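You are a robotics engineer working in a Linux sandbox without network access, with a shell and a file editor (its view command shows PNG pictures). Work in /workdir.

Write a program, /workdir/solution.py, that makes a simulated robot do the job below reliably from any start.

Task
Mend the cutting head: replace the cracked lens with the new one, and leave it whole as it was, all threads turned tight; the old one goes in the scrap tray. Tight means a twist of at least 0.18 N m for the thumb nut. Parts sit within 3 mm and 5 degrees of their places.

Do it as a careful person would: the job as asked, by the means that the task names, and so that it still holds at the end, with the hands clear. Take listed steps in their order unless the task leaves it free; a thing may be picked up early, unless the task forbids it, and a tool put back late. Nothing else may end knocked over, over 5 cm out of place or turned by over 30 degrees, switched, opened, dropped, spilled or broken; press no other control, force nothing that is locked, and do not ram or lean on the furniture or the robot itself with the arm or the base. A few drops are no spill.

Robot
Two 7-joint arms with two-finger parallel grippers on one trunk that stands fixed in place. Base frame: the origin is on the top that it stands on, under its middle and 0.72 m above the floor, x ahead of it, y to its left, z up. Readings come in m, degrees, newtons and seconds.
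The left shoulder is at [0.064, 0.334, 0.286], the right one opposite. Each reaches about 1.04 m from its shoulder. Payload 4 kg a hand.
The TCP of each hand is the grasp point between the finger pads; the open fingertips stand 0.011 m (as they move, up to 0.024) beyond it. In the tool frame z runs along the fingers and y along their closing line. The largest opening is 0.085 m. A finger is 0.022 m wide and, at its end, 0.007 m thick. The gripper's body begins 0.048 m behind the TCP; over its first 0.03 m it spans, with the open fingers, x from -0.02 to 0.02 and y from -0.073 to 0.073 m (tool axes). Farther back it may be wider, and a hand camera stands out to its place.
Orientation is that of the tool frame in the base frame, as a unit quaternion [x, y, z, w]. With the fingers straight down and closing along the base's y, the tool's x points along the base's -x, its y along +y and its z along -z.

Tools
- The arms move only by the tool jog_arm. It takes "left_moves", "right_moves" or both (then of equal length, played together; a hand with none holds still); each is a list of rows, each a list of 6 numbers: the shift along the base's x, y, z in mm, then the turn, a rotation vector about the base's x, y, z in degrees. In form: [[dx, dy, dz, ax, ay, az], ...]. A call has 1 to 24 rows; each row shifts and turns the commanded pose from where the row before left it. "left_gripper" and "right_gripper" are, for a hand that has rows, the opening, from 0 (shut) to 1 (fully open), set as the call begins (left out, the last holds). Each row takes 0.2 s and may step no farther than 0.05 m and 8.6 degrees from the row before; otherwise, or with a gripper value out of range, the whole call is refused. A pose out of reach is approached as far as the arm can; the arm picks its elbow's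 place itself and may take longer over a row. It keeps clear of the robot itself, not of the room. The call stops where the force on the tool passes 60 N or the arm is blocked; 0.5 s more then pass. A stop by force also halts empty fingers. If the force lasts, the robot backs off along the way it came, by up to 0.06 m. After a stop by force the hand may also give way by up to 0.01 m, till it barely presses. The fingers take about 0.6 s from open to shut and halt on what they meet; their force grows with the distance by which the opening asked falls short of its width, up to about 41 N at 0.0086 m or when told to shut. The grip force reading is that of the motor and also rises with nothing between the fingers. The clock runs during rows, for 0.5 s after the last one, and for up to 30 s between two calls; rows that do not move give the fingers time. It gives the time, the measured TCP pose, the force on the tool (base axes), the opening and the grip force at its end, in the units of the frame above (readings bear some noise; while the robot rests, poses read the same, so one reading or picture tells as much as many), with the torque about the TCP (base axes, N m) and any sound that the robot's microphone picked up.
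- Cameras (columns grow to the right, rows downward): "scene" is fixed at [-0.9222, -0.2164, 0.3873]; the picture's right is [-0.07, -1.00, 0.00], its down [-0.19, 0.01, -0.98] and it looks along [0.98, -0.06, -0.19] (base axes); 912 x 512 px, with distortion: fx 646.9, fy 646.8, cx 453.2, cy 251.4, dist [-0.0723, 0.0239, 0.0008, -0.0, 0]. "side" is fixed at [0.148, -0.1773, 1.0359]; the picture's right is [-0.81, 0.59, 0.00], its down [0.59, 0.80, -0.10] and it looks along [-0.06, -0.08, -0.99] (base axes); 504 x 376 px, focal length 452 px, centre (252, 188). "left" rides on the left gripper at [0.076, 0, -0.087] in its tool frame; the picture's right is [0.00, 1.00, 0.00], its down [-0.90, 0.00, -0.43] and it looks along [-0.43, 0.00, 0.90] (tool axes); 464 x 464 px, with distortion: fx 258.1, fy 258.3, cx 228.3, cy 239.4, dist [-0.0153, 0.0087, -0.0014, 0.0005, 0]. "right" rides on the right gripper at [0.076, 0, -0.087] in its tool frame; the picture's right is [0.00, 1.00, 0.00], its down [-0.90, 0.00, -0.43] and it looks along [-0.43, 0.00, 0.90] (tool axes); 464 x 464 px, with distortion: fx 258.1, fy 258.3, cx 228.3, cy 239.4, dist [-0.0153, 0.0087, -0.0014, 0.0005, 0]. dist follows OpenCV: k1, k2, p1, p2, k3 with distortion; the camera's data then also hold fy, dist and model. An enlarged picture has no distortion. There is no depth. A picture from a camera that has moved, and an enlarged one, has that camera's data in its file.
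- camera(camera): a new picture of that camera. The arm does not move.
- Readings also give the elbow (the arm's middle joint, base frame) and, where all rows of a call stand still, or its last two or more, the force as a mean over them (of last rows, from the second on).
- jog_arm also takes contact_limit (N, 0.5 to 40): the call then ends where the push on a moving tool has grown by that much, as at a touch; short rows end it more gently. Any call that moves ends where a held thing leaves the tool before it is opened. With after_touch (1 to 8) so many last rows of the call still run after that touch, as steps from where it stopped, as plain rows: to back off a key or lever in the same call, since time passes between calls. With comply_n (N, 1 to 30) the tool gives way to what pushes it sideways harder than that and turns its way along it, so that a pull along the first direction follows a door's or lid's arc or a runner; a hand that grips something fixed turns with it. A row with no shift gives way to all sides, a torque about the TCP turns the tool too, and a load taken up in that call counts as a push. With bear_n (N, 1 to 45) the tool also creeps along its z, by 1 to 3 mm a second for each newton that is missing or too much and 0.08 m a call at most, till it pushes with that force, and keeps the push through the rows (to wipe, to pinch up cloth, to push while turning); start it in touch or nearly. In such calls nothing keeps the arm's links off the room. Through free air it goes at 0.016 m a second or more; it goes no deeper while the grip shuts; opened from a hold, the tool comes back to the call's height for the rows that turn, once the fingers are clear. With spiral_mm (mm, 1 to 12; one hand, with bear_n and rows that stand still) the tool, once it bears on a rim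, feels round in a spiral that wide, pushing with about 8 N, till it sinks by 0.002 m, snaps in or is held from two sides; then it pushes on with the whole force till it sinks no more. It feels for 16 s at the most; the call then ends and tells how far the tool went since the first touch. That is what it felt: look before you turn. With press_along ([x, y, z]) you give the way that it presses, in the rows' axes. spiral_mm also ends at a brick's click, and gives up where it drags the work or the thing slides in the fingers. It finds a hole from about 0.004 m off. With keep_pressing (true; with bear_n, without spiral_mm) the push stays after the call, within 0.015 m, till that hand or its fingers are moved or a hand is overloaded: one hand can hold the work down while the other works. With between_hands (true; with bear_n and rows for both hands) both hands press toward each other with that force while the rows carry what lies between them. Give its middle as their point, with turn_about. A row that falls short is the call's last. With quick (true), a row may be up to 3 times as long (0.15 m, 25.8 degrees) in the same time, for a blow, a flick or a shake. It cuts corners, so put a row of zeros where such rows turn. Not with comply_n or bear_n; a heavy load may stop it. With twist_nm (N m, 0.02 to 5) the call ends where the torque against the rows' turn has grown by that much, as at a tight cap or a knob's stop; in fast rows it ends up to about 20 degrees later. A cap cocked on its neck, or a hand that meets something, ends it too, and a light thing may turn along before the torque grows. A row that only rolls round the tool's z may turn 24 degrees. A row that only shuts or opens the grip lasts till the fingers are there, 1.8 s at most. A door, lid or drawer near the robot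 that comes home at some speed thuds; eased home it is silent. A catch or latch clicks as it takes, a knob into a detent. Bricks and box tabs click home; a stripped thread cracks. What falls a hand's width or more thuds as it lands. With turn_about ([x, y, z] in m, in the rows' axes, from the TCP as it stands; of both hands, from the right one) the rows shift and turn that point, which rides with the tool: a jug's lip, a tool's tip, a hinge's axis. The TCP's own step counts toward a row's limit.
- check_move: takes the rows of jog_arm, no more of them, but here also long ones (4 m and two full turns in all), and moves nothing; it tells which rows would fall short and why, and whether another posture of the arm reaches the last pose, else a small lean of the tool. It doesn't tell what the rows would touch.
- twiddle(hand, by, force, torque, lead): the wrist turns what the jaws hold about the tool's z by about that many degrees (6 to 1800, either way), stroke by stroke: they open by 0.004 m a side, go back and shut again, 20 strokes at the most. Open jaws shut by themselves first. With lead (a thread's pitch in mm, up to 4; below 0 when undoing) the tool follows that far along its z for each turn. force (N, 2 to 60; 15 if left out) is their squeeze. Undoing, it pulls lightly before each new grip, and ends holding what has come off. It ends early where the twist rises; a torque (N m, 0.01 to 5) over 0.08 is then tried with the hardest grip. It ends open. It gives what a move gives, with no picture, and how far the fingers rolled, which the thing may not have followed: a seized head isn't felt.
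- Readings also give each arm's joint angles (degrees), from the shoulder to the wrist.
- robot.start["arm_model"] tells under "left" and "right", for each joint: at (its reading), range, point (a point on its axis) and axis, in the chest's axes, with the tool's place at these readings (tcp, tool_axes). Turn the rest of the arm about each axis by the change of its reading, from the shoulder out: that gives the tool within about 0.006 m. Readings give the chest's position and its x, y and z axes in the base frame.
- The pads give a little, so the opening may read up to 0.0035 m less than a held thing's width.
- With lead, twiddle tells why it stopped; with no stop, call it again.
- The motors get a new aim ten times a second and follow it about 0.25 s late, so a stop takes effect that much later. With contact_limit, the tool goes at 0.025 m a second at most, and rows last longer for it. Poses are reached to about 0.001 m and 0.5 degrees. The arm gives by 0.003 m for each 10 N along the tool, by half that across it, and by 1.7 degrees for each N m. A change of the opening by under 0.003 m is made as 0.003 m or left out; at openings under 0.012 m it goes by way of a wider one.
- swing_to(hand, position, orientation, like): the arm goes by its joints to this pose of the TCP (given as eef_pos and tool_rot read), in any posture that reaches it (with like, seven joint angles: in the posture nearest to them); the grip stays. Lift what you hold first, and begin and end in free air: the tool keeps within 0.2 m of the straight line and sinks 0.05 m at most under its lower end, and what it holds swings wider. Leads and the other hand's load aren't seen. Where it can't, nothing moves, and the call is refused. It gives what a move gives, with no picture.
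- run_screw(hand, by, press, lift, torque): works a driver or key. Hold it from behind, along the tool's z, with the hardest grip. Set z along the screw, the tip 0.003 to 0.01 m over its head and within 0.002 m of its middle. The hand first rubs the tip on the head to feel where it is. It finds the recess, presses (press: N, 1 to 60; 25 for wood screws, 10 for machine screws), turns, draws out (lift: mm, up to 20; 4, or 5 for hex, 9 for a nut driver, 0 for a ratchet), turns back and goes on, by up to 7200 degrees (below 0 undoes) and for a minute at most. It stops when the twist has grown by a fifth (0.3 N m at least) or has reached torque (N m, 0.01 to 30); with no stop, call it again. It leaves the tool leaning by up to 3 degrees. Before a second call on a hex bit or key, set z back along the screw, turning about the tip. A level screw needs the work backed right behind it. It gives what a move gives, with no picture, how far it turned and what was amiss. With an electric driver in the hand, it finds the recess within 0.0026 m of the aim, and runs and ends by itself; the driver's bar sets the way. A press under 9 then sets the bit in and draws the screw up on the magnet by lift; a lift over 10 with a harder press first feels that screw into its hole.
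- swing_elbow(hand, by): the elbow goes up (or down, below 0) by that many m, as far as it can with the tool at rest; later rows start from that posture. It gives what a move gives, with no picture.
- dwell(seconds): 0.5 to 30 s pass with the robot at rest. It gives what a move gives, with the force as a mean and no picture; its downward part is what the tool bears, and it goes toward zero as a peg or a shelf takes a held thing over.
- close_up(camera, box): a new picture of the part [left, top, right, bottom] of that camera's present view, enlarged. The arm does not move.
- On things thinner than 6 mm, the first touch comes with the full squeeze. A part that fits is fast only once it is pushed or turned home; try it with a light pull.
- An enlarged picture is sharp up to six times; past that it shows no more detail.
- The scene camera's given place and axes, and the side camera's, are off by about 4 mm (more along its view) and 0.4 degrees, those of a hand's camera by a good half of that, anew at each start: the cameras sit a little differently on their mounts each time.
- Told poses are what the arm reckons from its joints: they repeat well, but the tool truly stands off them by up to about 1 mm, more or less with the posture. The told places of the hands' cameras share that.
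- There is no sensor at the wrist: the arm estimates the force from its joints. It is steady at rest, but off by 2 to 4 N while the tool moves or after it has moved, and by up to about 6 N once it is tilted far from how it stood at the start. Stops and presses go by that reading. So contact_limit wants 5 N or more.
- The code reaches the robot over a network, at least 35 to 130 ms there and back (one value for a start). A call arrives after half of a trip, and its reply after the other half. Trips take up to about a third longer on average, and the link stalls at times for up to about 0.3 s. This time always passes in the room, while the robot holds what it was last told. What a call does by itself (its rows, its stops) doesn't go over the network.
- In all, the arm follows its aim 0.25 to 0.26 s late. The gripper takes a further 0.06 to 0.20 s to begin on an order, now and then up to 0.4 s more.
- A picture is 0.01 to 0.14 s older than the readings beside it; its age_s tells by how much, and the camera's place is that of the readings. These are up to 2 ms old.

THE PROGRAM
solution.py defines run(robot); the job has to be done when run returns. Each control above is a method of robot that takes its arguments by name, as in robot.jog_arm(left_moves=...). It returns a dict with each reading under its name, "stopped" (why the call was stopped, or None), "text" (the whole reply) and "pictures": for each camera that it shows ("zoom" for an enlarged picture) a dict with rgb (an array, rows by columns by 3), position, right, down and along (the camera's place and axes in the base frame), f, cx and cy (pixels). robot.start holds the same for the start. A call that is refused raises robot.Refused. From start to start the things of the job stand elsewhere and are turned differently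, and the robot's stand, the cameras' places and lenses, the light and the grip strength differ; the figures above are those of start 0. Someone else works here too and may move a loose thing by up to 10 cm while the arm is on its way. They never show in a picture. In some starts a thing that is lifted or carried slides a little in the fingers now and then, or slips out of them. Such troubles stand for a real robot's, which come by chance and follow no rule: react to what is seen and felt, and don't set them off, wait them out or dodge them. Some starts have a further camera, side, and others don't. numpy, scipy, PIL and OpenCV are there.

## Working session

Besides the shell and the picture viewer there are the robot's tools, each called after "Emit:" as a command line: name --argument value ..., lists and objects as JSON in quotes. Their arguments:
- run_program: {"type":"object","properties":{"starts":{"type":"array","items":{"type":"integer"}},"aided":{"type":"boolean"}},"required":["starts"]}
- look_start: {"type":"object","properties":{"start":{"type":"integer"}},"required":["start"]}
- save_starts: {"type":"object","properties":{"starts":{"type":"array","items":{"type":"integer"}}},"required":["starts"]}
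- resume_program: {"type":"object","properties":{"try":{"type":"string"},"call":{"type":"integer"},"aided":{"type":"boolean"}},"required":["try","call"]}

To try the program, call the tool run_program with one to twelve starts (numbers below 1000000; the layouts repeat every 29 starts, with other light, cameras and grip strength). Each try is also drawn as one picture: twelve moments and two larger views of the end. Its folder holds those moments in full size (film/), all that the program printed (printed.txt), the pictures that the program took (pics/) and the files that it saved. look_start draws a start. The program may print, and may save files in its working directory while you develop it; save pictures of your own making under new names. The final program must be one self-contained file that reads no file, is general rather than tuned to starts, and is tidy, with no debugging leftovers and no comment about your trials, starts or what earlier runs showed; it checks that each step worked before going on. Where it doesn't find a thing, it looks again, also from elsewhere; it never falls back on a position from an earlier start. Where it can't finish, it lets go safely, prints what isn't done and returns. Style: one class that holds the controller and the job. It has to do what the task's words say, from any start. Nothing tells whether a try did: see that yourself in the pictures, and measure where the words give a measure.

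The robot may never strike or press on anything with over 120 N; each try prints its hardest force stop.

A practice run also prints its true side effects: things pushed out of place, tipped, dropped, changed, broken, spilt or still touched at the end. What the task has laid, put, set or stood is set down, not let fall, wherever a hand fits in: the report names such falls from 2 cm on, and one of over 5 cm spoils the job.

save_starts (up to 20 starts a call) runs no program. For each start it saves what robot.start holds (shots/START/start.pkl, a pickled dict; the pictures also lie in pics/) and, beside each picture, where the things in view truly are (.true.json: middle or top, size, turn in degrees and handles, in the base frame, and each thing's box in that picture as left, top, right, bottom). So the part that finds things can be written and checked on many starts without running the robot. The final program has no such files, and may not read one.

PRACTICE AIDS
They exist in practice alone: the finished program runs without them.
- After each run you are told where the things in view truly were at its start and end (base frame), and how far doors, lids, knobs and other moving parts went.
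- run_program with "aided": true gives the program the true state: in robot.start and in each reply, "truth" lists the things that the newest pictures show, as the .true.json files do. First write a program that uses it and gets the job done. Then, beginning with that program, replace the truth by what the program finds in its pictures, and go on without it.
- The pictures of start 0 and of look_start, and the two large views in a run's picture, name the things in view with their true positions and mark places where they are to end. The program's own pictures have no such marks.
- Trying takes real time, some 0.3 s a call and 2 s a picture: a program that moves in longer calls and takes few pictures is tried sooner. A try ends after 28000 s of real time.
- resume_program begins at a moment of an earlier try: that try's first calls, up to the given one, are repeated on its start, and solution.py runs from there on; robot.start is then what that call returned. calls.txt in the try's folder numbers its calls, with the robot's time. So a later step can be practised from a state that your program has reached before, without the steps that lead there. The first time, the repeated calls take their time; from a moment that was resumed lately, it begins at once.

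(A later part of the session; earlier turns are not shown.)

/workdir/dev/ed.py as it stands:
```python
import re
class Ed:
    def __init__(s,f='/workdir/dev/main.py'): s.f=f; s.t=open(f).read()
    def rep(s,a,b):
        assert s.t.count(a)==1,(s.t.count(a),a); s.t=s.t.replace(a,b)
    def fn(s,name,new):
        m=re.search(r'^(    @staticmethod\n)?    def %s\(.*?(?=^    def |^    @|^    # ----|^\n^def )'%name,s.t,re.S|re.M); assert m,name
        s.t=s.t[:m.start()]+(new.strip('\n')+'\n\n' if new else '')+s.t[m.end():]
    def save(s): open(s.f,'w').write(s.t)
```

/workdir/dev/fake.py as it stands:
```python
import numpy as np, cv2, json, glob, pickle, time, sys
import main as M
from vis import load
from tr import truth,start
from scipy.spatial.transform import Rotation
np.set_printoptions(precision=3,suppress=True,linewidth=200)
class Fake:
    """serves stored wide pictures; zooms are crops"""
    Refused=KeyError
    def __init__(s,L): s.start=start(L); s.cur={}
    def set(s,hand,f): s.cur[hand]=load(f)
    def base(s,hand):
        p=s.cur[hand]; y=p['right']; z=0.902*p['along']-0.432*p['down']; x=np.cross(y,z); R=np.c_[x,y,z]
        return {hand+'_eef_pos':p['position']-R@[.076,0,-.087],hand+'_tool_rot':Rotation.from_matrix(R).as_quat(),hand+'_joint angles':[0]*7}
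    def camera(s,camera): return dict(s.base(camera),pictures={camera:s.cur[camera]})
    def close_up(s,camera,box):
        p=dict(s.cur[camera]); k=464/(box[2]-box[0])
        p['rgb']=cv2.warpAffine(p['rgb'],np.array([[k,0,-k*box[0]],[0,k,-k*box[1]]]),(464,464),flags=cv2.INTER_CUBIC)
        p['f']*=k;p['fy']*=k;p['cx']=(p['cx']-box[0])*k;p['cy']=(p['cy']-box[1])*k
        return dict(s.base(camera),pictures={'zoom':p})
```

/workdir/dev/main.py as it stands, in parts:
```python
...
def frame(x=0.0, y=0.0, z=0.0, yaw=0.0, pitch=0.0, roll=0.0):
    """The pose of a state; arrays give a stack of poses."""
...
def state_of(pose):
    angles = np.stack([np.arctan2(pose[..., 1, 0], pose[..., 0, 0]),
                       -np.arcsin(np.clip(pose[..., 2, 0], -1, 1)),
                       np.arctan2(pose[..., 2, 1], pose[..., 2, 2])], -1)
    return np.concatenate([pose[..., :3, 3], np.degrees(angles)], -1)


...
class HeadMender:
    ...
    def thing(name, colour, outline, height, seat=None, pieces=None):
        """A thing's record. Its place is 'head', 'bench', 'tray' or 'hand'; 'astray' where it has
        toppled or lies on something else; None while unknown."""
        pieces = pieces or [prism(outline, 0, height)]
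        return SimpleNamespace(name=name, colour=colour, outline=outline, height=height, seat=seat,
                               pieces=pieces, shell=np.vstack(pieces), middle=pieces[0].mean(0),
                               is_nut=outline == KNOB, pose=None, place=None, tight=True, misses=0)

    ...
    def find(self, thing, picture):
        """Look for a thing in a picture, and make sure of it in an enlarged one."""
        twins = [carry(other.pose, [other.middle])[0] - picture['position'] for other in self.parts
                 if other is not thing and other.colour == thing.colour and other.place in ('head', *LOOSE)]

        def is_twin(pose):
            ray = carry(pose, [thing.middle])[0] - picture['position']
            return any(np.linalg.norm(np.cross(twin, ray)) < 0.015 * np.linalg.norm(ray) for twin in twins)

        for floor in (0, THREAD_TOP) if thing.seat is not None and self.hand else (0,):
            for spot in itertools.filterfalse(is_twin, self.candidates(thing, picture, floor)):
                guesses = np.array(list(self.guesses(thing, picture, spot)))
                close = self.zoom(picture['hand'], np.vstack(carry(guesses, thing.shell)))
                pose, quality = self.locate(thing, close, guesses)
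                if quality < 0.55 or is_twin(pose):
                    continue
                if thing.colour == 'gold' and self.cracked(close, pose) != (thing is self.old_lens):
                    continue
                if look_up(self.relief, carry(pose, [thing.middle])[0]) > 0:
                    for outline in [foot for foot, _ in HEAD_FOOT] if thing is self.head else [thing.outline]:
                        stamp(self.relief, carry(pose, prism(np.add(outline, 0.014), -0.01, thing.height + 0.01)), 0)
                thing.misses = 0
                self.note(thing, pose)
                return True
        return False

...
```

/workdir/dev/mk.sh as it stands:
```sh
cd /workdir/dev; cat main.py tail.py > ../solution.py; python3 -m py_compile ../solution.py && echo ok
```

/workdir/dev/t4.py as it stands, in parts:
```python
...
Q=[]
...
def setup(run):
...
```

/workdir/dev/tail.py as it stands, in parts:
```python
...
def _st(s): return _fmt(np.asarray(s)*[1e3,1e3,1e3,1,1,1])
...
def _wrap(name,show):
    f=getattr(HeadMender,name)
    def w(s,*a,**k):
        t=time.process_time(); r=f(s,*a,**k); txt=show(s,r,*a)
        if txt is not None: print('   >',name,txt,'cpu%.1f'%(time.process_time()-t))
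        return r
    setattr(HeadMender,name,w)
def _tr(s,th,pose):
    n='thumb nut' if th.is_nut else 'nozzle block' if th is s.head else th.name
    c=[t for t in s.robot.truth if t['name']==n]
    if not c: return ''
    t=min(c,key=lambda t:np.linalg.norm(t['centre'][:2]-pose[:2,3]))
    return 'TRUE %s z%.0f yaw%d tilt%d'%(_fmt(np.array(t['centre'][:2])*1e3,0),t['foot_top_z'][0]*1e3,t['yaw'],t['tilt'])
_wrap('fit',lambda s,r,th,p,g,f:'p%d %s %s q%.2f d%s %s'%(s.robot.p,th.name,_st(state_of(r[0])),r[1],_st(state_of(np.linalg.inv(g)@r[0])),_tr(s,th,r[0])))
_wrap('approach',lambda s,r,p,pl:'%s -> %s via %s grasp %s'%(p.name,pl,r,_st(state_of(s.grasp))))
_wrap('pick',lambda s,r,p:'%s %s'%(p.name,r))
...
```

View /workdir/start0/pics/000_side.png

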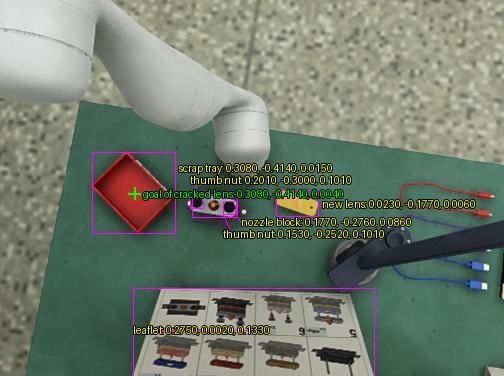

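```bash
cd /workdir/dev && cat > t_.py <<'EOF'
from t4 import *
for run in ('013_start13','013_start2','013_start0'):
    Q.clear()
    r,m,fs=setup(run); print(run,Q,[ (t.name,t.place) for t in (m.head,m.new_lens,m.tray)])
EOF
python3 t_.py; for r in 013_start13 013_start2 013_start0 013_start22 013_start27 013_start9 013_start5 013_start11 013_start23 013_start12 013_start10 013_start17; do grep "fit.*cutting head" ../runs/$r/log.txt | cut -c1-150; done; grep -h "fit.*cutting head" ../runs/012_*/log.txt | cut -c1-150
```

```text
013_start13 ['0.74', '0.50', '0.60', '0.38'] [('cutting head', None), ('new lens', 'bench'), ('scrap tray', 'bench')]
013_start2 ['0.59', '0.52', '0.95', '0.43'] [('cutting head', None), ('new lens', 'bench'), ('scrap tray', 'bench')]
013_start0 ['0.68', '0.61', '1.00'] [('cutting head', 'bench'), ('new lens', 'bench'), ('scrap tray', 'bench')]
   > fit p4 cutting head [179.1 -274.0 0.0 134.9 -0.0 0.0] q0.68 d[3.0 3.3 0.0 -3.1 -0.0 0.0] TRUE [177 -276] z70 yaw-45 tilt0 cpu0.0
   > fit p11 cutting head [174.5 -274.7 -2.9 134.9 -0.0 0.0] q0.69 d[2.7 3.7 -2.9 0.0 -0.0 0.0] TRUE [177 -276] z70 yaw-45 tilt0 cpu0.0
   > fit p13 cutting head [175.9 -273.0 -2.9 134.9 -0.0 0.0] q0.71 d[3.0 1.5 -2.9 -0.0 -0.0 0.0] TRUE [177 -276] z70 yaw-45 tilt0 cpu0.0
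   > fit p15 cutting head [174.1 -270.5 -3.1 134.9 -0.0 0.0] q0.60 d[6.0 1.0 -3.1 -0.0 -0.0 0.0] TRUE [177 -276] z70 yaw-45 tilt0 cpu0.0
   > fit p4 cutting head [177.4 -277.1 0.0 135.2 -0.0 0.0] q0.75 d[-0.1 2.3 0.0 -2.8 -0.0 0.0] TRUE [177 -276] z70 yaw-45 tilt0 cpu0.0
   > fit p11 cutting head [177.9 -276.2 2.5 135.1 -0.0 0.0] q0.70 d[0.3 -0.9 2.5 -0.1 -0.0 0.0] TRUE [177 -276] z70 yaw-45 tilt0 cpu0.0
   > fit p13 cutting head [175.8 -276.4 2.6 135.1 -0.0 0.0] q0.70 d[1.6 0.6 2.6 -0.1 -0.0 0.0] TRUE [177 -276] z70 yaw-45 tilt0 cpu0.0
   > fit p15 cutting head [175.6 -274.4 2.6 135.1 -0.0 0.0] q0.66 d[3.1 -0.6 2.6 -0.2 -0.0 0.0] TRUE [177 -276] z70 yaw-45 tilt0 cpu0.0
   > fit p4 cutting head [174.4 -275.3 0.0 135.0 -0.0 0.0] q0.76 d[0.6 3.9 0.0 -3.0 -0.0 0.0] TRUE [177 -276] z70 yaw-45 tilt0 cpu0.0
   > fit p11 cutting head [171.6 -276.4 -1.8 135.1 -0.0 0.0] q0.70 d[1.2 2.7 -1.8 0.1 -0.0 0.0] TRUE [177 -276] z70 yaw-45 tilt0 cpu0.0
   > fit p13 cutting head [174.9 -270.4 -2.0 135.2 -0.0 0.0] q0.70 d[3.1 -3.9 -2.0 0.1 -0.0 0.0] TRUE [177 -276] z70 yaw-45 tilt0 cpu0.0
   > fit p15 cutting head [182.0 -272.2 -1.9 135.1 -0.0 0.0] q0.68 d[-3.2 -7.6 -1.9 0.1 -0.0 0.0] TRUE [177 -276] z70 yaw-45 tilt0 cpu0.0
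   > fit p4 cutting head [179.3 -275.9 0.0 135.2 -0.0 0.0] q0.75 d[-0.4 2.7 0.0 -2.8 -0.0 0.0] TRUE [177 -276] z70 yaw-45 tilt0 cpu0.0
   > fit p11 cutting head [177.7 -274.9 -0.6 134.9 -0.0 0.0] q0.72 d[1.9 0.4 -0.6 -0.3 -0.0 0.0] TRUE [177 -276] z70 yaw-45 tilt0 cpu0.0
   > fit p13 cutting head [177.9 -275.7 -0.7 134.9 -0.0 0.0] q0.70 d[1.2 0.8 -0.7 -0.3 -0.0 0.0] TRUE [177 -276] z70 yaw-45 tilt0 cpu0.0
   > fit p15 cutting head [173.2 -273.1 -0.7 134.9 -0.0 0.0] q0.62 d[6.3 2.3 -0.7 -0.3 -0.0 0.0] TRUE [177 -276] z70 yaw-45 tilt0 cpu0.0
   > fit p4 cutting head [179.1 -273.9 0.0 134.9 -0.0 0.0] q0.68 d[1.3 2.9 0.0 -3.1 -0.0 0.0] TRUE [177 -276] z70 yaw-45 tilt0 cpu0.0
   > fit p13 cutting head [175.8 -274.1 -0.8 134.8 -0.0 0.0] q0.72 d[2.2 2.5 -0.8 -0.1 -0.0 0.0] TRUE [177 -276] z70 yaw-45 tilt0 cpu0.0
   > fit p15 cutting head [177.6 -274.1 -0.6 134.8 -0.0 0.0] q0.71 d[0.9 1.2 -0.6 -0.1 -0.0 0.0] TRUE [177 -276] z70 yaw-45 tilt0 cpu0.0
   > fit p17 cutting head [172.7 -270.9 -0.4 134.7 -0.0 0.0] q0.59 d[6.6 2.4 -0.4 -0.2 -0.0 0.0] TRUE [177 -276] z70 yaw-45 tilt0 cpu0.0
   > fit p2 cutting head [223.1 69.4 0.0 89.9 -0.0 0.0] q0.75 d[-2.0 1.5 0.0 -0.1 -0.0 0.0] TRUE [220 70] z70 yaw90 tilt0 cpu0.0
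   > fit p12 cutting head [222.5 70.0 0.4 89.9 -0.0 0.0] q0.69 d[0.7 0.6 0.4 -0.0 -0.0 0.0] TRUE [220 70] z70 yaw90 tilt0 cpu0.0
   > fit p14 cutting head [221.9 67.9 0.2 89.9 -0.0 0.0] q0.74 d[-1.5 1.2 0.2 -0.0 -0.0 0.0] TRUE [220 70] z70 yaw90 tilt0 cpu0.0
   > fit p16 cutting head [219.8 68.2 0.5 89.9 -0.0 0.0] q0.69 d[-1.2 3.3 0.5 -0.0 -0.0 0.0] TRUE [220 70] z70 yaw90 tilt0 cpu0.0
   > fit p2 cutting head [218.3 221.4 0.0 90.2 -0.0 0.0] q0.71 d[1.0 0.1 0.0 0.2 -0.0 0.0] TRUE [220 220] z70 yaw90 tilt0 cpu0.0
   > fit p11 cutting head [220.7 221.8 3.1 89.6 -0.0 0.0] q0.68 d[0.3 -2.4 3.1 -0.6 -0.0 0.0] TRUE [220 220] z70 yaw90 tilt0 cpu0.0
   > fit p13 cutting head [221.5 220.9 3.0 89.8 -0.0 0.0] q0.81 d[-0.5 -3.2 3.0 -0.4 -0.0 0.0] TRUE [220 220] z70 yaw90 tilt0 cpu0.0
   > fit p15 cutting head [221.5 219.7 3.3 89.8 -0.0 0.0] q0.70 d[-1.7 -3.2 3.3 -0.5 -0.0 0.0] TRUE [220 220] z70 yaw90 tilt0 cpu0.0
   > fit p4 cutting head [177.3 -279.3 0.0 135.2 -0.0 0.0] q0.71 d[0.4 3.2 0.0 -2.8 -0.0 0.0] TRUE [177 -276] z70 yaw-45 tilt0 cpu0.0
   > fit p11 cutting head [177.1 -277.2 0.8 135.0 -0.0 0.0] q0.69 d[1.6 -1.3 0.8 -0.1 -0.0 0.0] TRUE [177 -276] z70 yaw-45 tilt0 cpu0.0
   > fit p13 cutting head [175.4 -276.3 0.8 135.1 -0.0 0.0] q0.71 d[3.5 -0.8 0.8 -0.1 -0.0 0.0] TRUE [177 -276] z70 yaw-45 tilt0 cpu0.0
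   > fit p15 cutting head [175.9 -274.8 0.8 135.0 -0.0 0.0] q0.66 d[4.2 -2.2 0.8 -0.1 -0.0 0.0] TRUE [177 -276] z70 yaw-45 tilt0 cpu0.0
   > fit p4 cutting head [180.8 -273.7 0.0 135.3 -0.0 0.0] q0.75 d[0.1 0.9 0.0 3.3 -0.0 0.0] TRUE [177 -276] z70 yaw-45 tilt0 cpu0.0
   > fit p11 cutting head [176.7 -275.7 0.1 134.9 -0.0 0.0] q0.70 d[1.4 4.3 0.1 -0.5 -0.0 0.0] TRUE [177 -276] z70 yaw-45 tilt0 cpu0.0
   > fit p13 cutting head [176.7 -275.9 0.2 134.9 -0.0 0.0] q0.74 d[1.3 4.4 0.2 -0.4 -0.0 0.0] TRUE [177 -276] z70 yaw-45 tilt0 cpu0.0
   > fit p15 cutting head [176.1 -276.0 -0.1 134.8 -0.0 0.0] q0.66 d[1.7 4.9 -0.1 -0.5 -0.0 0.0] TRUE [177 -276] z70 yaw-45 tilt0 cpu0.0
   > fit p4 cutting head [175.0 -274.8 0.0 134.7 -0.0 0.0] q0.75 d[2.1 2.9 0.0 -3.3 -0.0 0.0] TRUE [177 -276] z70 yaw-45 tilt0 cpu0.0
   > fit p11 cutting head [174.5 -274.1 -6.4 135.0 -0.0 0.0] q0.69 d[0.9 -0.1 -6.4 0.3 -0.0 0.0] TRUE [177 -276] z70 yaw-45 tilt0 cpu0.0
   > fit p13 cutting head [177.4 -273.1 -6.8 135.1 -0.0 0.0] q0.70 d[-0.5 -2.8 -6.8 0.3 -0.0 0.0] TRUE [177 -276] z70 yaw-45 tilt0 cpu0.0
   > fit p15 cutting head [178.9 -275.9 -6.4 135.1 -0.0 0.0] q0.68 d[-3.5 -2.0 -6.4 0.3 -0.0 0.0] TRUE [177 -276] z70 yaw-45 tilt0 cpu0.0
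   > fit p3 cutting head [179.2 -276.5 0.0 134.9 -0.0 0.0] q0.70 d[0.2 0.8 0.0 2.9 -0.0 0.0] TRUE [177 -276] z70 yaw-45 tilt0 cpu0.0
   > fit p11 cutting head [177.5 -277.1 -0.1 135.0 -0.0 0.0] q0.70 d[0.8 1.7 -0.1 0.1 -0.0 0.0] TRUE [177 -276] z70 yaw-45 tilt0 cpu0.0
   > fit p13 cutting head [176.1 -277.1 -0.2 135.0 -0.0 0.0] q0.71 d[1.7 2.6 -0.2 0.1 -0.0 0.0] TRUE [177 -276] z70 yaw-45 tilt0 cpu0.0
   > fit p15 cutting head [175.8 -275.9 -0.4 135.0 -0.0 0.0] q0.68 d[2.9 2.0 -0.4 0.1 -0.0 0.0] TRUE [177 -276] z70 yaw-45 tilt0 cpu0.0
   > fit p3 cutting head [174.8 -275.4 0.0 135.1 -0.0 0.0] q0.74 d[-0.6 1.0 0.0 -2.9 -0.0 0.0] TRUE [177 -276] z70 yaw-45 tilt0 cpu0.0
   > fit p11 cutting head [177.6 -276.7 3.7 135.0 -0.0 0.0] q0.69 d[-3.0 -1.0 3.7 -0.1 -0.0 0.0] TRUE [177 -276] z70 yaw-45 tilt0 cpu0.0
   > fit p13 cutting head [176.2 -276.4 3.3 135.0 -0.0 0.0] q0.75 d[-1.7 -0.2 3.3 -0.0 -0.0 0.0] TRUE [177 -276] z70 yaw-45 tilt0 cpu0.0
   > fit p15 cutting head [176.2 -275.0 3.4 135.0 -0.0 0.0] q0.70 d[-0.7 -1.2 3.4 -0.1 -0.0 0.0] TRUE [177 -276] z70 yaw-45 tilt0 cpu0.0
   > fit cutting head [174.3 -275.4 0.0 135.0 -0.0 0.0] q0.79 d[1.0 1.1 0.0 -3.0 -0.0 0.0] TRUE [177 -276] z70 yaw-45 tilt0 cpu0.0
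   > fit cutting head [171.7 -276.3 -2.0 135.1 -0.0 0.0] q0.72 d[1.2 2.6 -2.0 0.1 -0.0 0.0] TRUE [177 -276] z70 yaw-45 tilt0 cpu0.0
   > fit cutting head [175.2 -270.3 -1.8 135.1 -0.0 0.0] q0.70 d[3.0 -4.2 -1.8 0.1 -0.0 0.0] TRUE [177 -276] z70 yaw-45 tilt0 cpu0.0
   > fit cutting head [182.1 -272.6 -1.8 135.1 -0.0 0.0] q0.68 d[-3.5 -7.4 -1.8 0.1 -0.0 0.0] TRUE [177 -276] z70 yaw-45 tilt0 cpu0.0
   > fit cutting head [218.8 374.1 0.0 90.2 -0.0 0.0] q0.76 d[1.5 1.8 0.0 0.2 -0.0 0.0] TRUE [220 370] z70 yaw90 tilt0 cpu0.0
   > fit cutting head [217.1 369.0 0.5 90.0 -0.0 0.0] q0.80 d[-5.1 1.6 0.5 -0.2 -0.0 0.0] TRUE [220 370] z70 yaw90 tilt0 cpu0.0
   > fit cutting head [217.9 372.6 0.7 90.1 -0.0 0.0] q0.72 d[-1.4 0.8 0.7 -0.1 -0.0 0.0] TRUE [220 370] z70 yaw90 tilt0 cpu0.0
   > fit cutting head [221.9 369.7 0.9 90.0 -0.0 0.0] q0.56 d[-4.4 -3.1 0.9 -0.2 -0.0 0.0] TRUE [220 370] z70 yaw90 tilt0 cpu0.0
   > fit cutting head [217.5 369.8 1.8 90.0 -0.0 0.0] q0.82 d[0.7 1.8 1.8 -0.1 -0.0 0.0] TRUE [220 370] z70 yaw90 tilt0 cpu0.0
   > fit cutting head [219.2 372.7 1.8 90.0 -0.0 0.0] q0.88 d[3.7 0.1 1.8 -0.1 -0.0 0.0] TRUE [220 370] z70 yaw90 tilt0 cpu0.0
   > fit cutting head [222.4 371.6 2.0 90.0 -0.0 0.0] q0.84 d[2.6 -3.1 2.0 -0.1 -0.0 0.0] TRUE [220 370] z70 yaw90 tilt0 cpu0.0
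   > fit cutting head [179.4 -276.5 0.0 134.9 -0.0 0.0] q0.71 d[2.0 2.5 0.0 -3.1 -0.0 0.0] TRUE [177 -276] z70 yaw-45 tilt0 cpu0.0
   > fit cutting head [177.4 -277.0 -0.1 134.9 -0.0 0.0] q0.70 d[1.1 1.7 -0.1 0.1 -0.0 0.0] TRUE [177 -276] z70 yaw-45 tilt0 cpu0.0
   > fit cutting head [176.1 -276.9 -0.4 135.0 -0.0 0.0] q0.74 d[2.1 2.6 -0.4 0.2 -0.0 0.0] TRUE [177 -276] z70 yaw-45 tilt0 cpu0.0
   > fit cutting head [175.8 -275.7 -0.3 135.0 -0.0 0.0] q0.66 d[3.1 2.0 -0.3 0.1 -0.0 0.0] TRUE [177 -276] z70 yaw-45 tilt0 cpu0.0
   > fit cutting head [177.3 -279.4 0.0 135.2 -0.0 0.0] q0.74 d[0.4 2.3 0.0 -2.8 -0.0 0.0] TRUE [177 -276] z70 yaw-45 tilt0 cpu0.0
   > fit cutting head [177.0 -277.1 0.8 135.0 -0.0 0.0] q0.70 d[1.8 -1.4 0.8 -0.2 -0.0 0.0] TRUE [177 -276] z70 yaw-45 tilt0 cpu0.0
   > fit cutting head [175.5 -276.2 0.8 135.1 -0.0 0.0] q0.72 d[3.5 -1.0 0.8 -0.1 -0.0 0.0] TRUE [177 -276] z70 yaw-45 tilt0 cpu0.0
   > fit cutting head [175.8 -274.5 1.0 135.0 -0.0 0.0] q0.65 d[4.6 -2.4 1.0 -0.2 -0.0 0.0] TRUE [177 -276] z70 yaw-45 tilt0 cpu0.0
   > fit cutting head [175.0 -274.8 0.0 134.7 -0.0 0.0] q0.75 d[1.7 2.6 0.0 -3.3 -0.0 0.0] TRUE [177 -276] z70 yaw-45 tilt0 cpu0.0
   > fit cutting head [174.6 -274.2 -6.7 135.0 -0.0 0.0] q0.71 d[0.7 -0.2 -6.7 0.3 -0.0 0.0] TRUE [177 -276] z70 yaw-45 tilt0 cpu0.0
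   > fit cutting head [177.4 -273.3 -6.8 135.1 -0.0 0.0] q0.70 d[-0.6 -2.9 -6.8 0.3 -0.0 0.0] TRUE [177 -276] z70 yaw-45 tilt0 cpu0.0
   > fit cutting head [178.8 -276.0 -6.6 135.0 -0.0 0.0] q0.69 d[-3.6 -1.9 -6.6 0.3 -0.0 0.0] TRUE [177 -276] z70 yaw-45 tilt0 cpu0.0
   > fit cutting head [174.9 -275.3 0.0 135.1 -0.0 0.0] q0.74 d[0.6 3.2 0.0 -2.9 -0.0 0.0] TRUE [177 -276] z70 yaw-45 tilt0 cpu0.0
   > fit cutting head [177.6 -276.9 3.5 135.0 -0.0 0.0] q0.70 d[-3.0 -0.8 3.5 -0.1 -0.0 0.0] TRUE [177 -276] z70 yaw-45 tilt0 cpu0.0
   > fit cutting head [176.0 -276.3 3.1 135.0 -0.0 0.0] q0.70 d[-1.5 -0.1 3.1 -0.1 -0.0 0.0] TRUE [177 -276] z70 yaw-45 tilt0 cpu0.0
   > fit cutting head [176.1 -275.0 3.4 135.0 -0.0 0.0] q0.69 d[-0.7 -1.1 3.4 -0.1 -0.0 0.0] TRUE [177 -276] z70 yaw-45 tilt0 cpu0.0
   > fit cutting head [177.4 -277.1 0.0 135.2 -0.0 0.0] q0.75 d[-0.1 2.3 0.0 -2.8 -0.0 0.0] TRUE [177 -276] z70 yaw-45 tilt0 cpu0.0
   > fit cutting head [177.7 -276.4 2.9 135.1 -0.0 0.0] q0.69 d[0.2 -0.7 2.9 -0.1 -0.0 0.0] TRUE [177 -276] z70 yaw-45 tilt0 cpu0.0
   > fit cutting head [175.8 -276.1 2.5 135.1 -0.0 0.0] q0.70 d[1.8 0.4 2.5 -0.1 -0.0 0.0] TRUE [177 -276] z70 yaw-45 tilt0 cpu0.0
   > fit cutting head [175.6 -274.7 2.5 135.1 -0.0 0.0] q0.66 d[2.9 -0.4 2.5 -0.1 -0.0 0.0] TRUE [177 -276] z70 yaw-45 tilt0 cpu0.0
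   > fit cutting head [220.5 320.1 0.0 90.3 -0.0 0.0] q0.72 d[0.8 2.0 0.0 0.3 -0.0 0.0] TRUE [220 320] z70 yaw90 tilt0 cpu0.0
   > fit cutting head [218.8 323.2 4.7 89.8 -0.0 0.0] q0.68 d[3.1 1.7 4.7 -0.5 -0.0 0.0] TRUE [220 320] z70 yaw90 tilt0 cpu0.1
   > fit cutting head [222.3 321.8 4.6 89.9 -0.0 0.0] q0.78 d[1.7 -1.8 4.6 -0.4 -0.0 0.0] TRUE [220 320] z70 yaw90 tilt0 cpu0.0
   > fit cutting head [222.3 318.0 4.3 89.9 -0.0 0.0] q0.70 d[-2.1 -1.8 4.3 -0.4 -0.0 0.0] TRUE [220 320] z70 yaw90 tilt0 cpu0.0
   > fit cutting head [174.6 -274.1 0.0 134.8 -0.0 0.0] q0.53 d[-0.5 1.4 0.0 -3.2 -0.0 0.0] TRUE [177 -276] z70 yaw-45 tilt0 cpu0.0
   > fit cutting head [177.3 -274.6 -0.8 134.8 -0.0 0.0] q0.71 d[-2.3 -1.6 -0.8 -0.0 -0.0 0.0] TRUE [177 -276] z70 yaw-45 tilt0 cpu0.0
   > fit cutting head [178.1 -275.8 -0.7 134.8 -0.0 0.0] q0.74 d[-3.7 -1.3 -0.7 0.0 -0.0 0.0] TRUE [177 -276] z70 yaw-45 tilt0 cpu0.0
   > fit cutting head [174.1 -273.9 -0.7 134.8 -0.0 0.0] q0.59 d[0.5 0.2 -0.7 -0.0 -0.0 0.0] TRUE [177 -276] z70 yaw-45 tilt0 cpu0.0
   > fit cutting head [219.9 371.7 0.0 90.1 -0.0 0.0] q0.79 d[-0.5 -0.8 0.0 0.1 -0.0 0.0] TRUE [220 370] z70 yaw90 tilt0 cpu0.0
   > fit cutting head [219.2 369.4 2.1 90.0 -0.0 0.0] q0.81 d[-2.4 0.7 2.1 -0.1 -0.0 0.0] TRUE [220 370] z70 yaw90 tilt0 cpu0.0
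   > fit cutting head [219.5 370.8 1.6 90.1 -0.0 0.0] q0.71 d[-0.9 0.4 1.6 -0.0 -0.0 0.0] TRUE [220 370] z70 yaw90 tilt0 cpu0.0
   > fit cutting head [221.0 370.7 2.0 90.0 -0.0 0.0] q0.69 d[-1.1 -1.1 2.0 -0.1 -0.0 0.0] TRUE [220 370] z70 yaw90 tilt0 cpu0.1
   > fit cutting head [221.6 369.9 -1.3 89.9 -0.0 0.0] q0.81 d[0.1 -1.4 -1.3 -0.1 -0.0 0.0] TRUE [220 370] z70 yaw90 tilt0 cpu0.0
   > fit cutting head [220.1 367.9 -1.7 89.9 -0.0 0.0] q0.88 d[-1.9 0.1 -1.7 -0.1 -0.0 0.0] TRUE [220 370] z70 yaw90 tilt0 cpu0.0
   > fit cutting head [217.9 369.0 -1.9 89.9 -0.0 0.0] q0.84 d[-0.8 2.4 -1.9 -0.1 -0.0 0.0] TRUE [220 370] z70 yaw90 tilt0 cpu0.0
   > fit cutting head [220.7 269.7 0.0 89.9 -0.0 0.0] q0.65 d[-1.2 0.5 0.0 -0.1 -0.0 0.0] TRUE [220 270] z70 yaw90 tilt0 cpu0.0
   > fit cutting head [220.9 269.8 -1.5 89.8 -0.0 0.0] q0.66 d[0.1 -0.3 -1.5 -0.1 -0.0 0.0] TRUE [220 270] z70 yaw90 tilt0 cpu0.0
   > fit cutting head [220.0 269.0 -1.7 89.9 -0.0 0.0] q0.82 d[-0.7 0.7 -1.7 -0.1 -0.0 0.0] TRUE [220 270] z70 yaw90 tilt0 cpu0.1
   > fit cutting head [219.3 269.7 -2.1 90.0 -0.0 0.0] q0.70 d[-0.0 1.4 -2.1 0.0 -0.0 0.0] TRUE [220 270] z70 yaw90 tilt0 cpu0.0
   > fit cutting head [422.8 69.4 0.0 90.0 -0.0 0.0] q0.89 d[-1.8 0.4 0.0 0.0 -0.0 0.0] TRUE [420 70] z70 yaw90 tilt0 cpu0.0
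   > fit cutting head [421.4 71.9 1.2 90.0 -0.0 0.0] q0.69 d[2.5 1.4 1.2 0.0 -0.0 0.0] TRUE [420 70] z70 yaw90 tilt0 cpu0.0
   > fit cutting head [423.6 68.8 1.2 90.1 -0.0 0.0] q0.68 d[-0.6 -0.8 1.2 0.1 -0.0 0.0] TRUE [420 70] z70 yaw90 tilt0 cpu0.0
   > fit cutting head [420.7 65.5 1.0 90.1 -0.0 0.0] q0.75 d[-3.8 2.1 1.0 0.1 -0.0 0.0] TRUE [420 70] z70 yaw90 tilt0 cpu0.0
```

```bash
cd /workdir/dev && cat > e_.py <<'EOF'
from ed import Ed
e=Ed()
e.rep("if quality < 0.55 or is_twin(pose):","if quality < (0.4 if thing.seat is None else 0.55) or is_twin(pose):")
e.save()
e=Ed('/workdir/dev/tail.py')
a=e.t.index("_wrap('fit'"); b=e.t.index("_wrap('approach'")
e.t=e.t[:a]+"""_wrap('fit',lambda s,r,th,p,g,f:None if any(x.name=='locate' for x in traceback.extract_stack()) or (th is s.held and f[4]) else 'p%d %s %s q%.2f d%s %s'%(s.robot.p,th.name,_st(state_of(r[0])),r[1],_st(state_of(np.linalg.inv(g)@r[0])),_tr(s,th,r[0])))
_wrap('locate',lambda s,r,th,p,g:'p%d %s %s q%.2f %s'%(s.robot.p,th.name,_st(state_of(r[0])),r[1],_tr(s,th,r[0]@frame(0,0,th.height/2))))
_wrap('measure_grasp',lambda s,r,p:'%s'%_st(state_of(s.grasp)))
"""+e.t[b:]
e.save()
EOF
python3 e_.py && sh mk.sh && cp main.py main_014.py
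```

```text
ok
```

Emit:
run_program --starts '[2,9,27,12,10,17,22,24,6,7,14,15]' --aided true

```text
start 2: the program ran to its end; ended at 930 s after 750 calls; force stops 0; side effects: none; picture: runs/014_start2/film.png
truly, at the start (base frame, m): new lens middle [0.092, -0.187, 0.006], turned -124.0 degrees; spacer plate middle [0.177, -0.276, 0.053], turned -45.0 degrees; window cell middle [0.177, -0.276, 0.064], turned -45.0 degrees; nozzle block middle [0.177, -0.276, 0.086], turned -45.0 degrees; thumb nut middle [0.153, -0.252, 0.101], turned -45.0 degrees; thumb nut middle [0.201, -0.3, 0.101], turned -45.0 degrees; cracked lens middle [0.177, -0.276, 0.042], turned -45.0 degrees; scrap top [0.31, -0.364, 0.004], turned -78.0 degrees; leaflet middle [0.348, -0.026, 0.133], turned -28.0 degrees; scrap tray middle [0.31, -0.364, 0.015], turned -78.0 degrees
truly, at the end (base frame, m): new lens middle [0.177, -0.275, 0.042], turned -45.0 degrees; spacer plate middle [0.178, -0.276, 0.053], turned -45.0 degrees; window cell middle [0.178, -0.276, 0.064], turned -45.0 degrees; nozzle block middle [0.177, -0.276, 0.086], turned -45.0 degrees; thumb nut middle [0.153, -0.252, 0.101], turned -128.0 degrees; thumb nut middle [0.201, -0.3, 0.101], turned -120.0 degrees; cracked lens middle [0.311, -0.364, 0.01], turned -78.0 degrees; scrap top [0.309, -0.364, 0.004], turned -78.0 degrees; leaflet middle [0.348, -0.026, 0.133], turned -28.0 degrees
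The cutting head is mended.

start 9: the program ran to its end; ended at 747 s after 491 calls; force stops 0; side effects: none; picture: runs/014_start9/film.png
truly, at the start (base frame, m): new lens middle [0.272, -0.165, 0.006], turned -143.0 degrees; spacer plate middle [0.22, 0.07, 0.053], turned 90.0 degrees; window cell middle [0.22, 0.07, 0.064], turned 90.0 degrees; nozzle block middle [0.22, 0.07, 0.086], turned 90.0 degrees; thumb nut middle [0.22, 0.036, 0.101], turned 90.0 degrees; thumb nut middle [0.22, 0.104, 0.101], turned 90.0 degrees; cracked lens middle [0.22, 0.07, 0.042], turned 90.0 degrees; scrap top [0.21, 0.263, 0.004], turned 101.0 degrees; scrap tray middle [0.21, 0.263, 0.015], turned 101.0 degrees
truly, at the end (base frame, m): new lens middle [0.221, 0.07, 0.042], turned -90.0 degrees; spacer plate middle [0.22, 0.07, 0.053], turned 90.0 degrees; window cell middle [0.22, 0.071, 0.064], turned 90.0 degrees; nozzle block middle [0.22, 0.07, 0.087], turned 90.0 degrees; thumb nut middle [0.286, -0.037, 0.018], turned -177.0 degrees; thumb nut middle [0.22, 0.104, 0.101], turned 96.0 degrees; cracked lens middle [0.216, 0.252, 0.01], turned -50.0 degrees; scrap top [0.21, 0.263, 0.004], turned 101.0 degrees; scrap tray middle [0.21, 0.263, 0.015], turned 101.0 degrees; blue plug middle [0.139, -0.528, 0.007], turned 180.0 degrees; blue plug middle [0.181, -0.528, 0.007], turned 180.0 degrees
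Not done: the second thumb nut is not on the head; the second thumb nut is not tightened.

start 27: the program ran to its end; ended at 835 s after 827 calls; force stops 0; side effects: none; picture: runs/014_start27/film.png
truly, at the start (base frame, m): new lens middle [0.052, -0.16, 0.006], turned 37.0 degrees; spacer plate middle [0.177, -0.276, 0.053], turned -45.0 degrees; window cell middle [0.177, -0.276, 0.064], turned -45.0 degrees; nozzle block middle [0.177, -0.276, 0.086], turned -45.0 degrees; thumb nut middle [0.153, -0.252, 0.101], turned -45.0 degrees; thumb nut middle [0.201, -0.3, 0.101], turned -45.0 degrees; cracked lens middle [0.177, -0.276, 0.042], turned -45.0 degrees; scrap top [0.271, -0.498, 0.004], turned -54.0 degrees; leaflet middle [0.491, -0.108, 0.133], turned -28.0 degrees; scrap tray middle [0.271, -0.498, 0.015], turned -54.0 degrees
truly, at the end (base frame, m): new lens middle [0.177, -0.276, 0.042], turned 135.0 degrees; spacer plate middle [0.177, -0.276, 0.053], turned -45.0 degrees; window cell middle [0.177, -0.275, 0.064], turned -45.0 degrees; nozzle block middle [0.177, -0.276, 0.087], turned -45.0 degrees; thumb nut middle [0.153, -0.252, 0.106], turned -130.0 degrees; thumb nut middle [0.25, -0.201, 0.018], turned -146.0 degrees; cracked lens middle [0.271, -0.494, 0.01], turned 95.0 degrees; scrap top [0.271, -0.498, 0.004], turned -54.0 degrees; scrap tray middle [0.271, -0.498, 0.015], turned -54.0 degrees; leaflet middle [0.491, -0.108, 0.133], turned -28.0 degrees
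Not done: the second thumb nut is not on the head; the first thumb nut is not tightened; the second thumb nut is not tightened.

start 12: the program ran to its end; ended at 1054 s after 831 calls; force stops 0; side effects: none; picture: runs/014_start12/film.png
truly, at the start (base frame, m): new lens middle [0.017, -0.181, 0.006], turned -14.0 degrees; spacer plate middle [0.177, -0.276, 0.053], turned -45.0 degrees; window cell middle [0.177, -0.276, 0.064], turned -45.0 degrees; nozzle block middle [0.177, -0.276, 0.086], turned -45.0 degrees; thumb nut middle [0.153, -0.252, 0.101], turned -45.0 degrees; thumb nut middle [0.201, -0.3, 0.101], turned -45.0 degrees; cracked lens middle [0.177, -0.276, 0.042], turned -45.0 degrees; scrap top [0.274, -0.501, 0.004], turned -69.0 degrees; leaflet middle [0.434, -0.159, 0.133], turned -58.0 degrees; scrap tray middle [0.274, -0.501, 0.015], turned -69.0 degrees
truly, at the end (base frame, m): new lens middle [0.177, -0.276, 0.042], turned -45.0 degrees; spacer plate middle [0.177, -0.276, 0.053], turned -45.0 degrees; window cell middle [0.177, -0.276, 0.064], turned -45.0 degrees; nozzle block middle [0.177, -0.276, 0.086], turned -45.0 degrees; thumb nut middle [0.153, -0.252, 0.101], turned -71.0 degrees; thumb nut middle [0.201, -0.3, 0.101], turned -128.0 degrees; cracked lens middle [0.267, -0.488, 0.01], turned 111.0 degrees; scrap top [0.274, -0.501, 0.004], turned -69.0 degrees
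The cutting head is mended.

start 10: the program ran to its end; ended at 994 s after 776 calls; force stops 0; side effects: none; picture: runs/014_start10/film.png
truly, at the start (base frame, m): new lens middle [0.1, -0.208, 0.006], turned 58.0 degrees; spacer plate middle [0.177, -0.276, 0.053], turned -45.0 degrees; window cell middle [0.177, -0.276, 0.064], turned -45.0 degrees; nozzle block middle [0.177, -0.276, 0.086], turned -45.0 degrees; thumb nut middle [0.153, -0.252, 0.101], turned -45.0 degrees; thumb nut middle [0.201, -0.3, 0.101], turned -45.0 degrees; cracked lens middle [0.177, -0.276, 0.042], turned -45.0 degrees; scrap top [0.408, -0.381, 0.004], turned -28.0 degrees; leaflet middle [0.334, -0.039, 0.133], turned -46.0 degrees; scrap tray middle [0.408, -0.381, 0.015], turned -28.0 degrees
truly, at the end (base frame, m): new lens middle [0.177, -0.276, 0.042], turned -45.0 degrees; spacer plate middle [0.177, -0.276, 0.053], turned -46.0 degrees; window cell middle [0.177, -0.276, 0.064], turned -45.0 degrees; nozzle block middle [0.177, -0.276, 0.086], turned -45.0 degrees; thumb nut middle [0.153, -0.252, 0.101], turned -71.0 degrees; thumb nut middle [0.201, -0.3, 0.101], turned 20.0 degrees; cracked lens middle [0.398, -0.375, 0.01], turned -57.0 degrees; scrap top [0.408, -0.381, 0.004], turned -28.0 degrees; leaflet middle [0.334, -0.039, 0.133], turned -46.0 degrees
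The cutting head is mended.

start 17: the program ran to its end; ended at 446 s after 310 calls; force stops 0; side effects: none; picture: runs/014_start17/film.png
truly, at the start (base frame, m): new lens middle [0.162, -0.37, 0.006], turned -173.0 degrees; spacer plate middle [0.177, -0.276, 0.053], turned -45.0 degrees; window cell middle [0.177, -0.276, 0.064], turned -45.0 degrees; nozzle block middle [0.177, -0.276, 0.086], turned -45.0 degrees; thumb nut middle [0.153, -0.252, 0.101], turned -45.0 degrees; thumb nut middle [0.201, -0.3, 0.101], turned -45.0 degrees; cracked lens middle [0.177, -0.276, 0.042], turned -45.0 degrees; scrap top [0.269, -0.481, 0.004], turned -57.0 degrees; leaflet middle [0.37, -0.158, 0.133], turned -32.0 degrees; scrap tray middle [0.269, -0.481, 0.015], turned -57.0 degrees
truly, at the end (base frame, m): new lens middle [0.162, -0.37, 0.006], turned -173.0 degrees; spacer plate middle [0.177, -0.276, 0.053], turned -45.0 degrees; window cell middle [0.177, -0.276, 0.064], turned -45.0 degrees; nozzle block middle [0.012, -0.151, 0.017], turned -105.0 degrees; thumb nut middle [0.299, -0.312, 0.018], turned -111.0 degrees; thumb nut middle [0.087, -0.151, 0.018], turned -145.0 degrees; cracked lens middle [0.177, -0.276, 0.042], turned -45.0 degrees; scrap top [0.269, -0.481, 0.004], turned -57.0 degrees
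Not done: the new lens is not on the head; the window cell is not on the head; the nozzle block is not on the head; the first thumb nut is not on the head; the second thumb nut is not on the head; the first thumb nut is not tightened; the second thumb nut is not tightened; the cracked lens is not in the scrap tray.

start 22: the program ran to its end; ended at 887 s after 829 calls; force stops 0; side effects: none; picture: runs/014_start22/film.png
truly, at the start (base frame, m): new lens middle [0.061, -0.179, 0.006], turned 99.0 degrees; spacer plate middle [0.177, -0.276, 0.053], turned -45.0 degrees; window cell middle [0.177, -0.276, 0.064], turned -45.0 degrees; nozzle block middle [0.177, -0.276, 0.086], turned -45.0 degrees; thumb nut middle [0.153, -0.252, 0.101], turned -45.0 degrees; thumb nut middle [0.201, -0.3, 0.101], turned -45.0 degrees; cracked lens middle [0.177, -0.276, 0.042], turned -45.0 degrees; scrap top [0.291, -0.432, 0.004], turned -31.0 degrees; leaflet middle [0.47, -0.122, 0.133], turned -60.0 degrees; scrap tray middle [0.291, -0.432, 0.015], turned -31.0 degrees
truly, at the end (base frame, m): new lens middle [0.177, -0.276, 0.042], turned 135.0 degrees; spacer plate middle [0.177, -0.276, 0.053], turned -45.0 degrees; window cell middle [0.177, -0.276, 0.064], turned -45.0 degrees; nozzle block middle [0.177, -0.276, 0.087], turned -45.0 degrees; thumb nut middle [0.153, -0.252, 0.102], turned 1.0 degrees; thumb nut middle [0.188, -0.15, 0.018], turned -168.0 degrees; cracked lens middle [0.283, -0.425, 0.01], turned -59.0 degrees; scrap top [0.291, -0.432, 0.004], turned -31.0 degrees
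Not done: the second thumb nut is not on the head; the first thumb nut is not tightened; the second thumb nut is not tightened.

start 24: the program ran to its end; ended at 980 s after 740 calls; force stops 0; side effects: none; picture: runs/014_start24/film.png
truly, at the start (base frame, m): new lens middle [0.03, -0.104, 0.006], turned 134.0 degrees; spacer plate middle [0.177, -0.276, 0.053], turned -45.0 degrees; window cell middle [0.177, -0.276, 0.064], turned -45.0 degrees; nozzle block middle [0.177, -0.276, 0.086], turned -45.0 degrees; thumb nut middle [0.153, -0.252, 0.101], turned -45.0 degrees; thumb nut middle [0.201, -0.3, 0.101], turned -45.0 degrees; cracked lens middle [0.177, -0.276, 0.042], turned -45.0 degrees; scrap top [0.252, -0.472, 0.004], turned -67.0 degrees; leaflet middle [0.388, -0.096, 0.133], turned -49.0 degrees; scrap tray middle [0.252, -0.472, 0.015], turned -67.0 degrees
truly, at the end (base frame, m): new lens middle [0.177, -0.276, 0.042], turned 135.0 degrees; spacer plate middle [0.178, -0.276, 0.053], turned -45.0 degrees; window cell middle [0.177, -0.276, 0.064], turned -45.0 degrees; nozzle block middle [0.177, -0.276, 0.086], turned -45.0 degrees; thumb nut middle [0.153, -0.252, 0.101], turned -104.0 degrees; thumb nut middle [0.201, -0.3, 0.101], turned -137.0 degrees; cracked lens middle [0.245, -0.46, 0.01], turned 113.0 degrees; scrap top [0.252, -0.472, 0.004], turned -67.0 degrees
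The cutting head is mended.

start 6: the program ran to its end; ended at 956 s after 772 calls; force stops 0; side effects: none; picture: runs/014_start6/film.png
truly, at the start (base frame, m): new lens middle [0.114, -0.146, 0.006], turned 104.0 degrees; spacer plate middle [0.177, -0.276, 0.053], turned -45.0 degrees; window cell middle [0.177, -0.276, 0.064], turned -45.0 degrees; nozzle block middle [0.177, -0.276, 0.086], turned -45.0 degrees; thumb nut middle [0.153, -0.252, 0.101], turned -45.0 degrees; thumb nut middle [0.201, -0.3, 0.101], turned -45.0 degrees; cracked lens middle [0.177, -0.276, 0.042], turned -45.0 degrees; scrap top [0.326, -0.474, 0.004], turned -28.0 degrees; leaflet middle [0.455, -0.17, 0.133], turned -41.0 degrees; scrap tray middle [0.326, -0.474, 0.015], turned -28.0 degrees
truly, at the end (base frame, m): new lens middle [0.177, -0.276, 0.042], turned 135.0 degrees; spacer plate middle [0.177, -0.276, 0.053], turned -45.0 degrees; window cell middle [0.177, -0.276, 0.064], turned -45.0 degrees; nozzle block middle [0.177, -0.276, 0.086], turned -45.0 degrees; thumb nut middle [0.153, -0.252, 0.101], turned -115.0 degrees; thumb nut middle [0.201, -0.3, 0.101], turned 48.0 degrees; cracked lens middle [0.315, -0.468, 0.01], turned 121.0 degrees; scrap top [0.326, -0.474, 0.004], turned -28.0 degrees
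The cutting head is mended.

start 7: the program ran to its end; ended at 953 s after 797 calls; force stops 0; side effects: none; picture: runs/014_start7/film.png
truly, at the start (base frame, m): new lens middle [0.211, -0.135, 0.006], turned 60.0 degrees; spacer plate middle [0.177, -0.276, 0.053], turned -45.0 degrees; window cell middle [0.177, -0.276, 0.064], turned -45.0 degrees; nozzle block middle [0.177, -0.276, 0.086], turned -45.0 degrees; thumb nut middle [0.153, -0.252, 0.101], turned -45.0 degrees; thumb nut middle [0.201, -0.3, 0.101], turned -45.0 degrees; cracked lens middle [0.177, -0.276, 0.042], turned -45.0 degrees; scrap top [0.218, -0.452, 0.004], turned -55.0 degrees; leaflet middle [0.398, 0.015, 0.133], turned -44.0 degrees; scrap tray middle [0.218, -0.452, 0.015], turned -55.0 degrees
truly, at the end (base frame, m): new lens middle [0.176, -0.276, 0.042], turned 135.0 degrees; spacer plate middle [0.177, -0.276, 0.053], turned -45.0 degrees; window cell middle [0.177, -0.276, 0.064], turned -45.0 degrees; nozzle block middle [0.177, -0.276, 0.086], turned -45.0 degrees; thumb nut middle [0.153, -0.252, 0.101], turned -168.0 degrees; thumb nut middle [0.201, -0.3, 0.101], turned -137.0 degrees; cracked lens middle [0.218, -0.451, 0.01], turned 95.0 degrees; scrap top [0.218, -0.452, 0.004], turned -55.0 degrees; leaflet middle [0.398, 0.015, 0.133], turned -44.0 degrees
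The cutting head is mended.

start 14: the program ran to its end; ended at 769 s after 788 calls; force stops 0; side effects: none; picture: runs/014_start14/film.png
truly, at the start (base frame, m): new lens middle [0.087, -0.168, 0.006], turned -4.0 degrees; spacer plate middle [0.177, -0.276, 0.053], turned -45.0 degrees; window cell middle [0.177, -0.276, 0.064], turned -45.0 degrees; nozzle block middle [0.177, -0.276, 0.086], turned -45.0 degrees; thumb nut middle [0.153, -0.252, 0.101], turned -45.0 degrees; thumb nut middle [0.201, -0.3, 0.101], turned -45.0 degrees; cracked lens middle [0.177, -0.276, 0.042], turned -45.0 degrees; scrap top [0.356, -0.445, 0.004], turned -25.0 degrees; leaflet middle [0.408, -0.027, 0.133], turned -46.0 degrees; scrap tray middle [0.356, -0.445, 0.015], turned -25.0 degrees
truly, at the end (base frame, m): new lens middle [0.177, -0.276, 0.042], turned -45.0 degrees; spacer plate middle [0.177, -0.276, 0.053], turned -45.0 degrees; window cell middle [0.177, -0.276, 0.064], turned -45.0 degrees; nozzle block middle [0.177, -0.276, 0.087], turned -45.0 degrees; thumb nut middle [0.153, -0.252, 0.106], turned 89.0 degrees; thumb nut middle [0.301, -0.275, 0.018], turned 7.0 degrees; cracked lens middle [0.345, -0.441, 0.01], turned 125.0 degrees; scrap top [0.356, -0.445, 0.004], turned -25.0 degrees; scrap tray middle [0.356, -0.445, 0.015], turned -25.0 degrees; leaflet middle [0.408, -0.027, 0.133], turned -46.0 degrees
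Not done: the second thumb nut is not on the head; the first thumb nut is not tightened; the second thumb nut is not tightened.

start 15: the program ran to its end; ended at 918 s after 767 calls; force stops 0; side effects: none; picture: runs/014_start15/film.png
truly, at the start (base frame, m): new lens middle [0.1, -0.173, 0.006], turned 6.0 degrees; spacer plate middle [0.177, -0.276, 0.053], turned -45.0 degrees; window cell middle [0.177, -0.276, 0.064], turned -45.0 degrees; nozzle block middle [0.177, -0.276, 0.086], turned -45.0 degrees; thumb nut middle [0.153, -0.252, 0.101], turned -45.0 degrees; thumb nut middle [0.201, -0.3, 0.101], turned -45.0 degrees; cracked lens middle [0.177, -0.276, 0.042], turned -45.0 degrees; scrap top [0.351, -0.405, 0.004], turned -57.0 degrees; leaflet middle [0.385, -0.045, 0.133], turned -52.0 degrees; scrap tray middle [0.351, -0.405, 0.015], turned -57.0 degrees
truly, at the end (base frame, m): new lens middle [0.176, -0.276, 0.042], turned 135.0 degrees; spacer plate middle [0.176, -0.276, 0.053], turned -45.0 degrees; window cell middle [0.177, -0.276, 0.064], turned -45.0 degrees; nozzle block middle [0.177, -0.276, 0.086], turned -45.0 degrees; thumb nut middle [0.153, -0.252, 0.101], turned -69.0 degrees; thumb nut middle [0.201, -0.3, 0.101], turned -135.0 degrees; cracked lens middle [0.346, -0.394, 0.01], turned -87.0 degrees; scrap top [0.351, -0.405, 0.004], turned -57.0 degrees; leaflet middle [0.385, -0.045, 0.133], turned -52.0 degrees
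The cutting head is mended.
```

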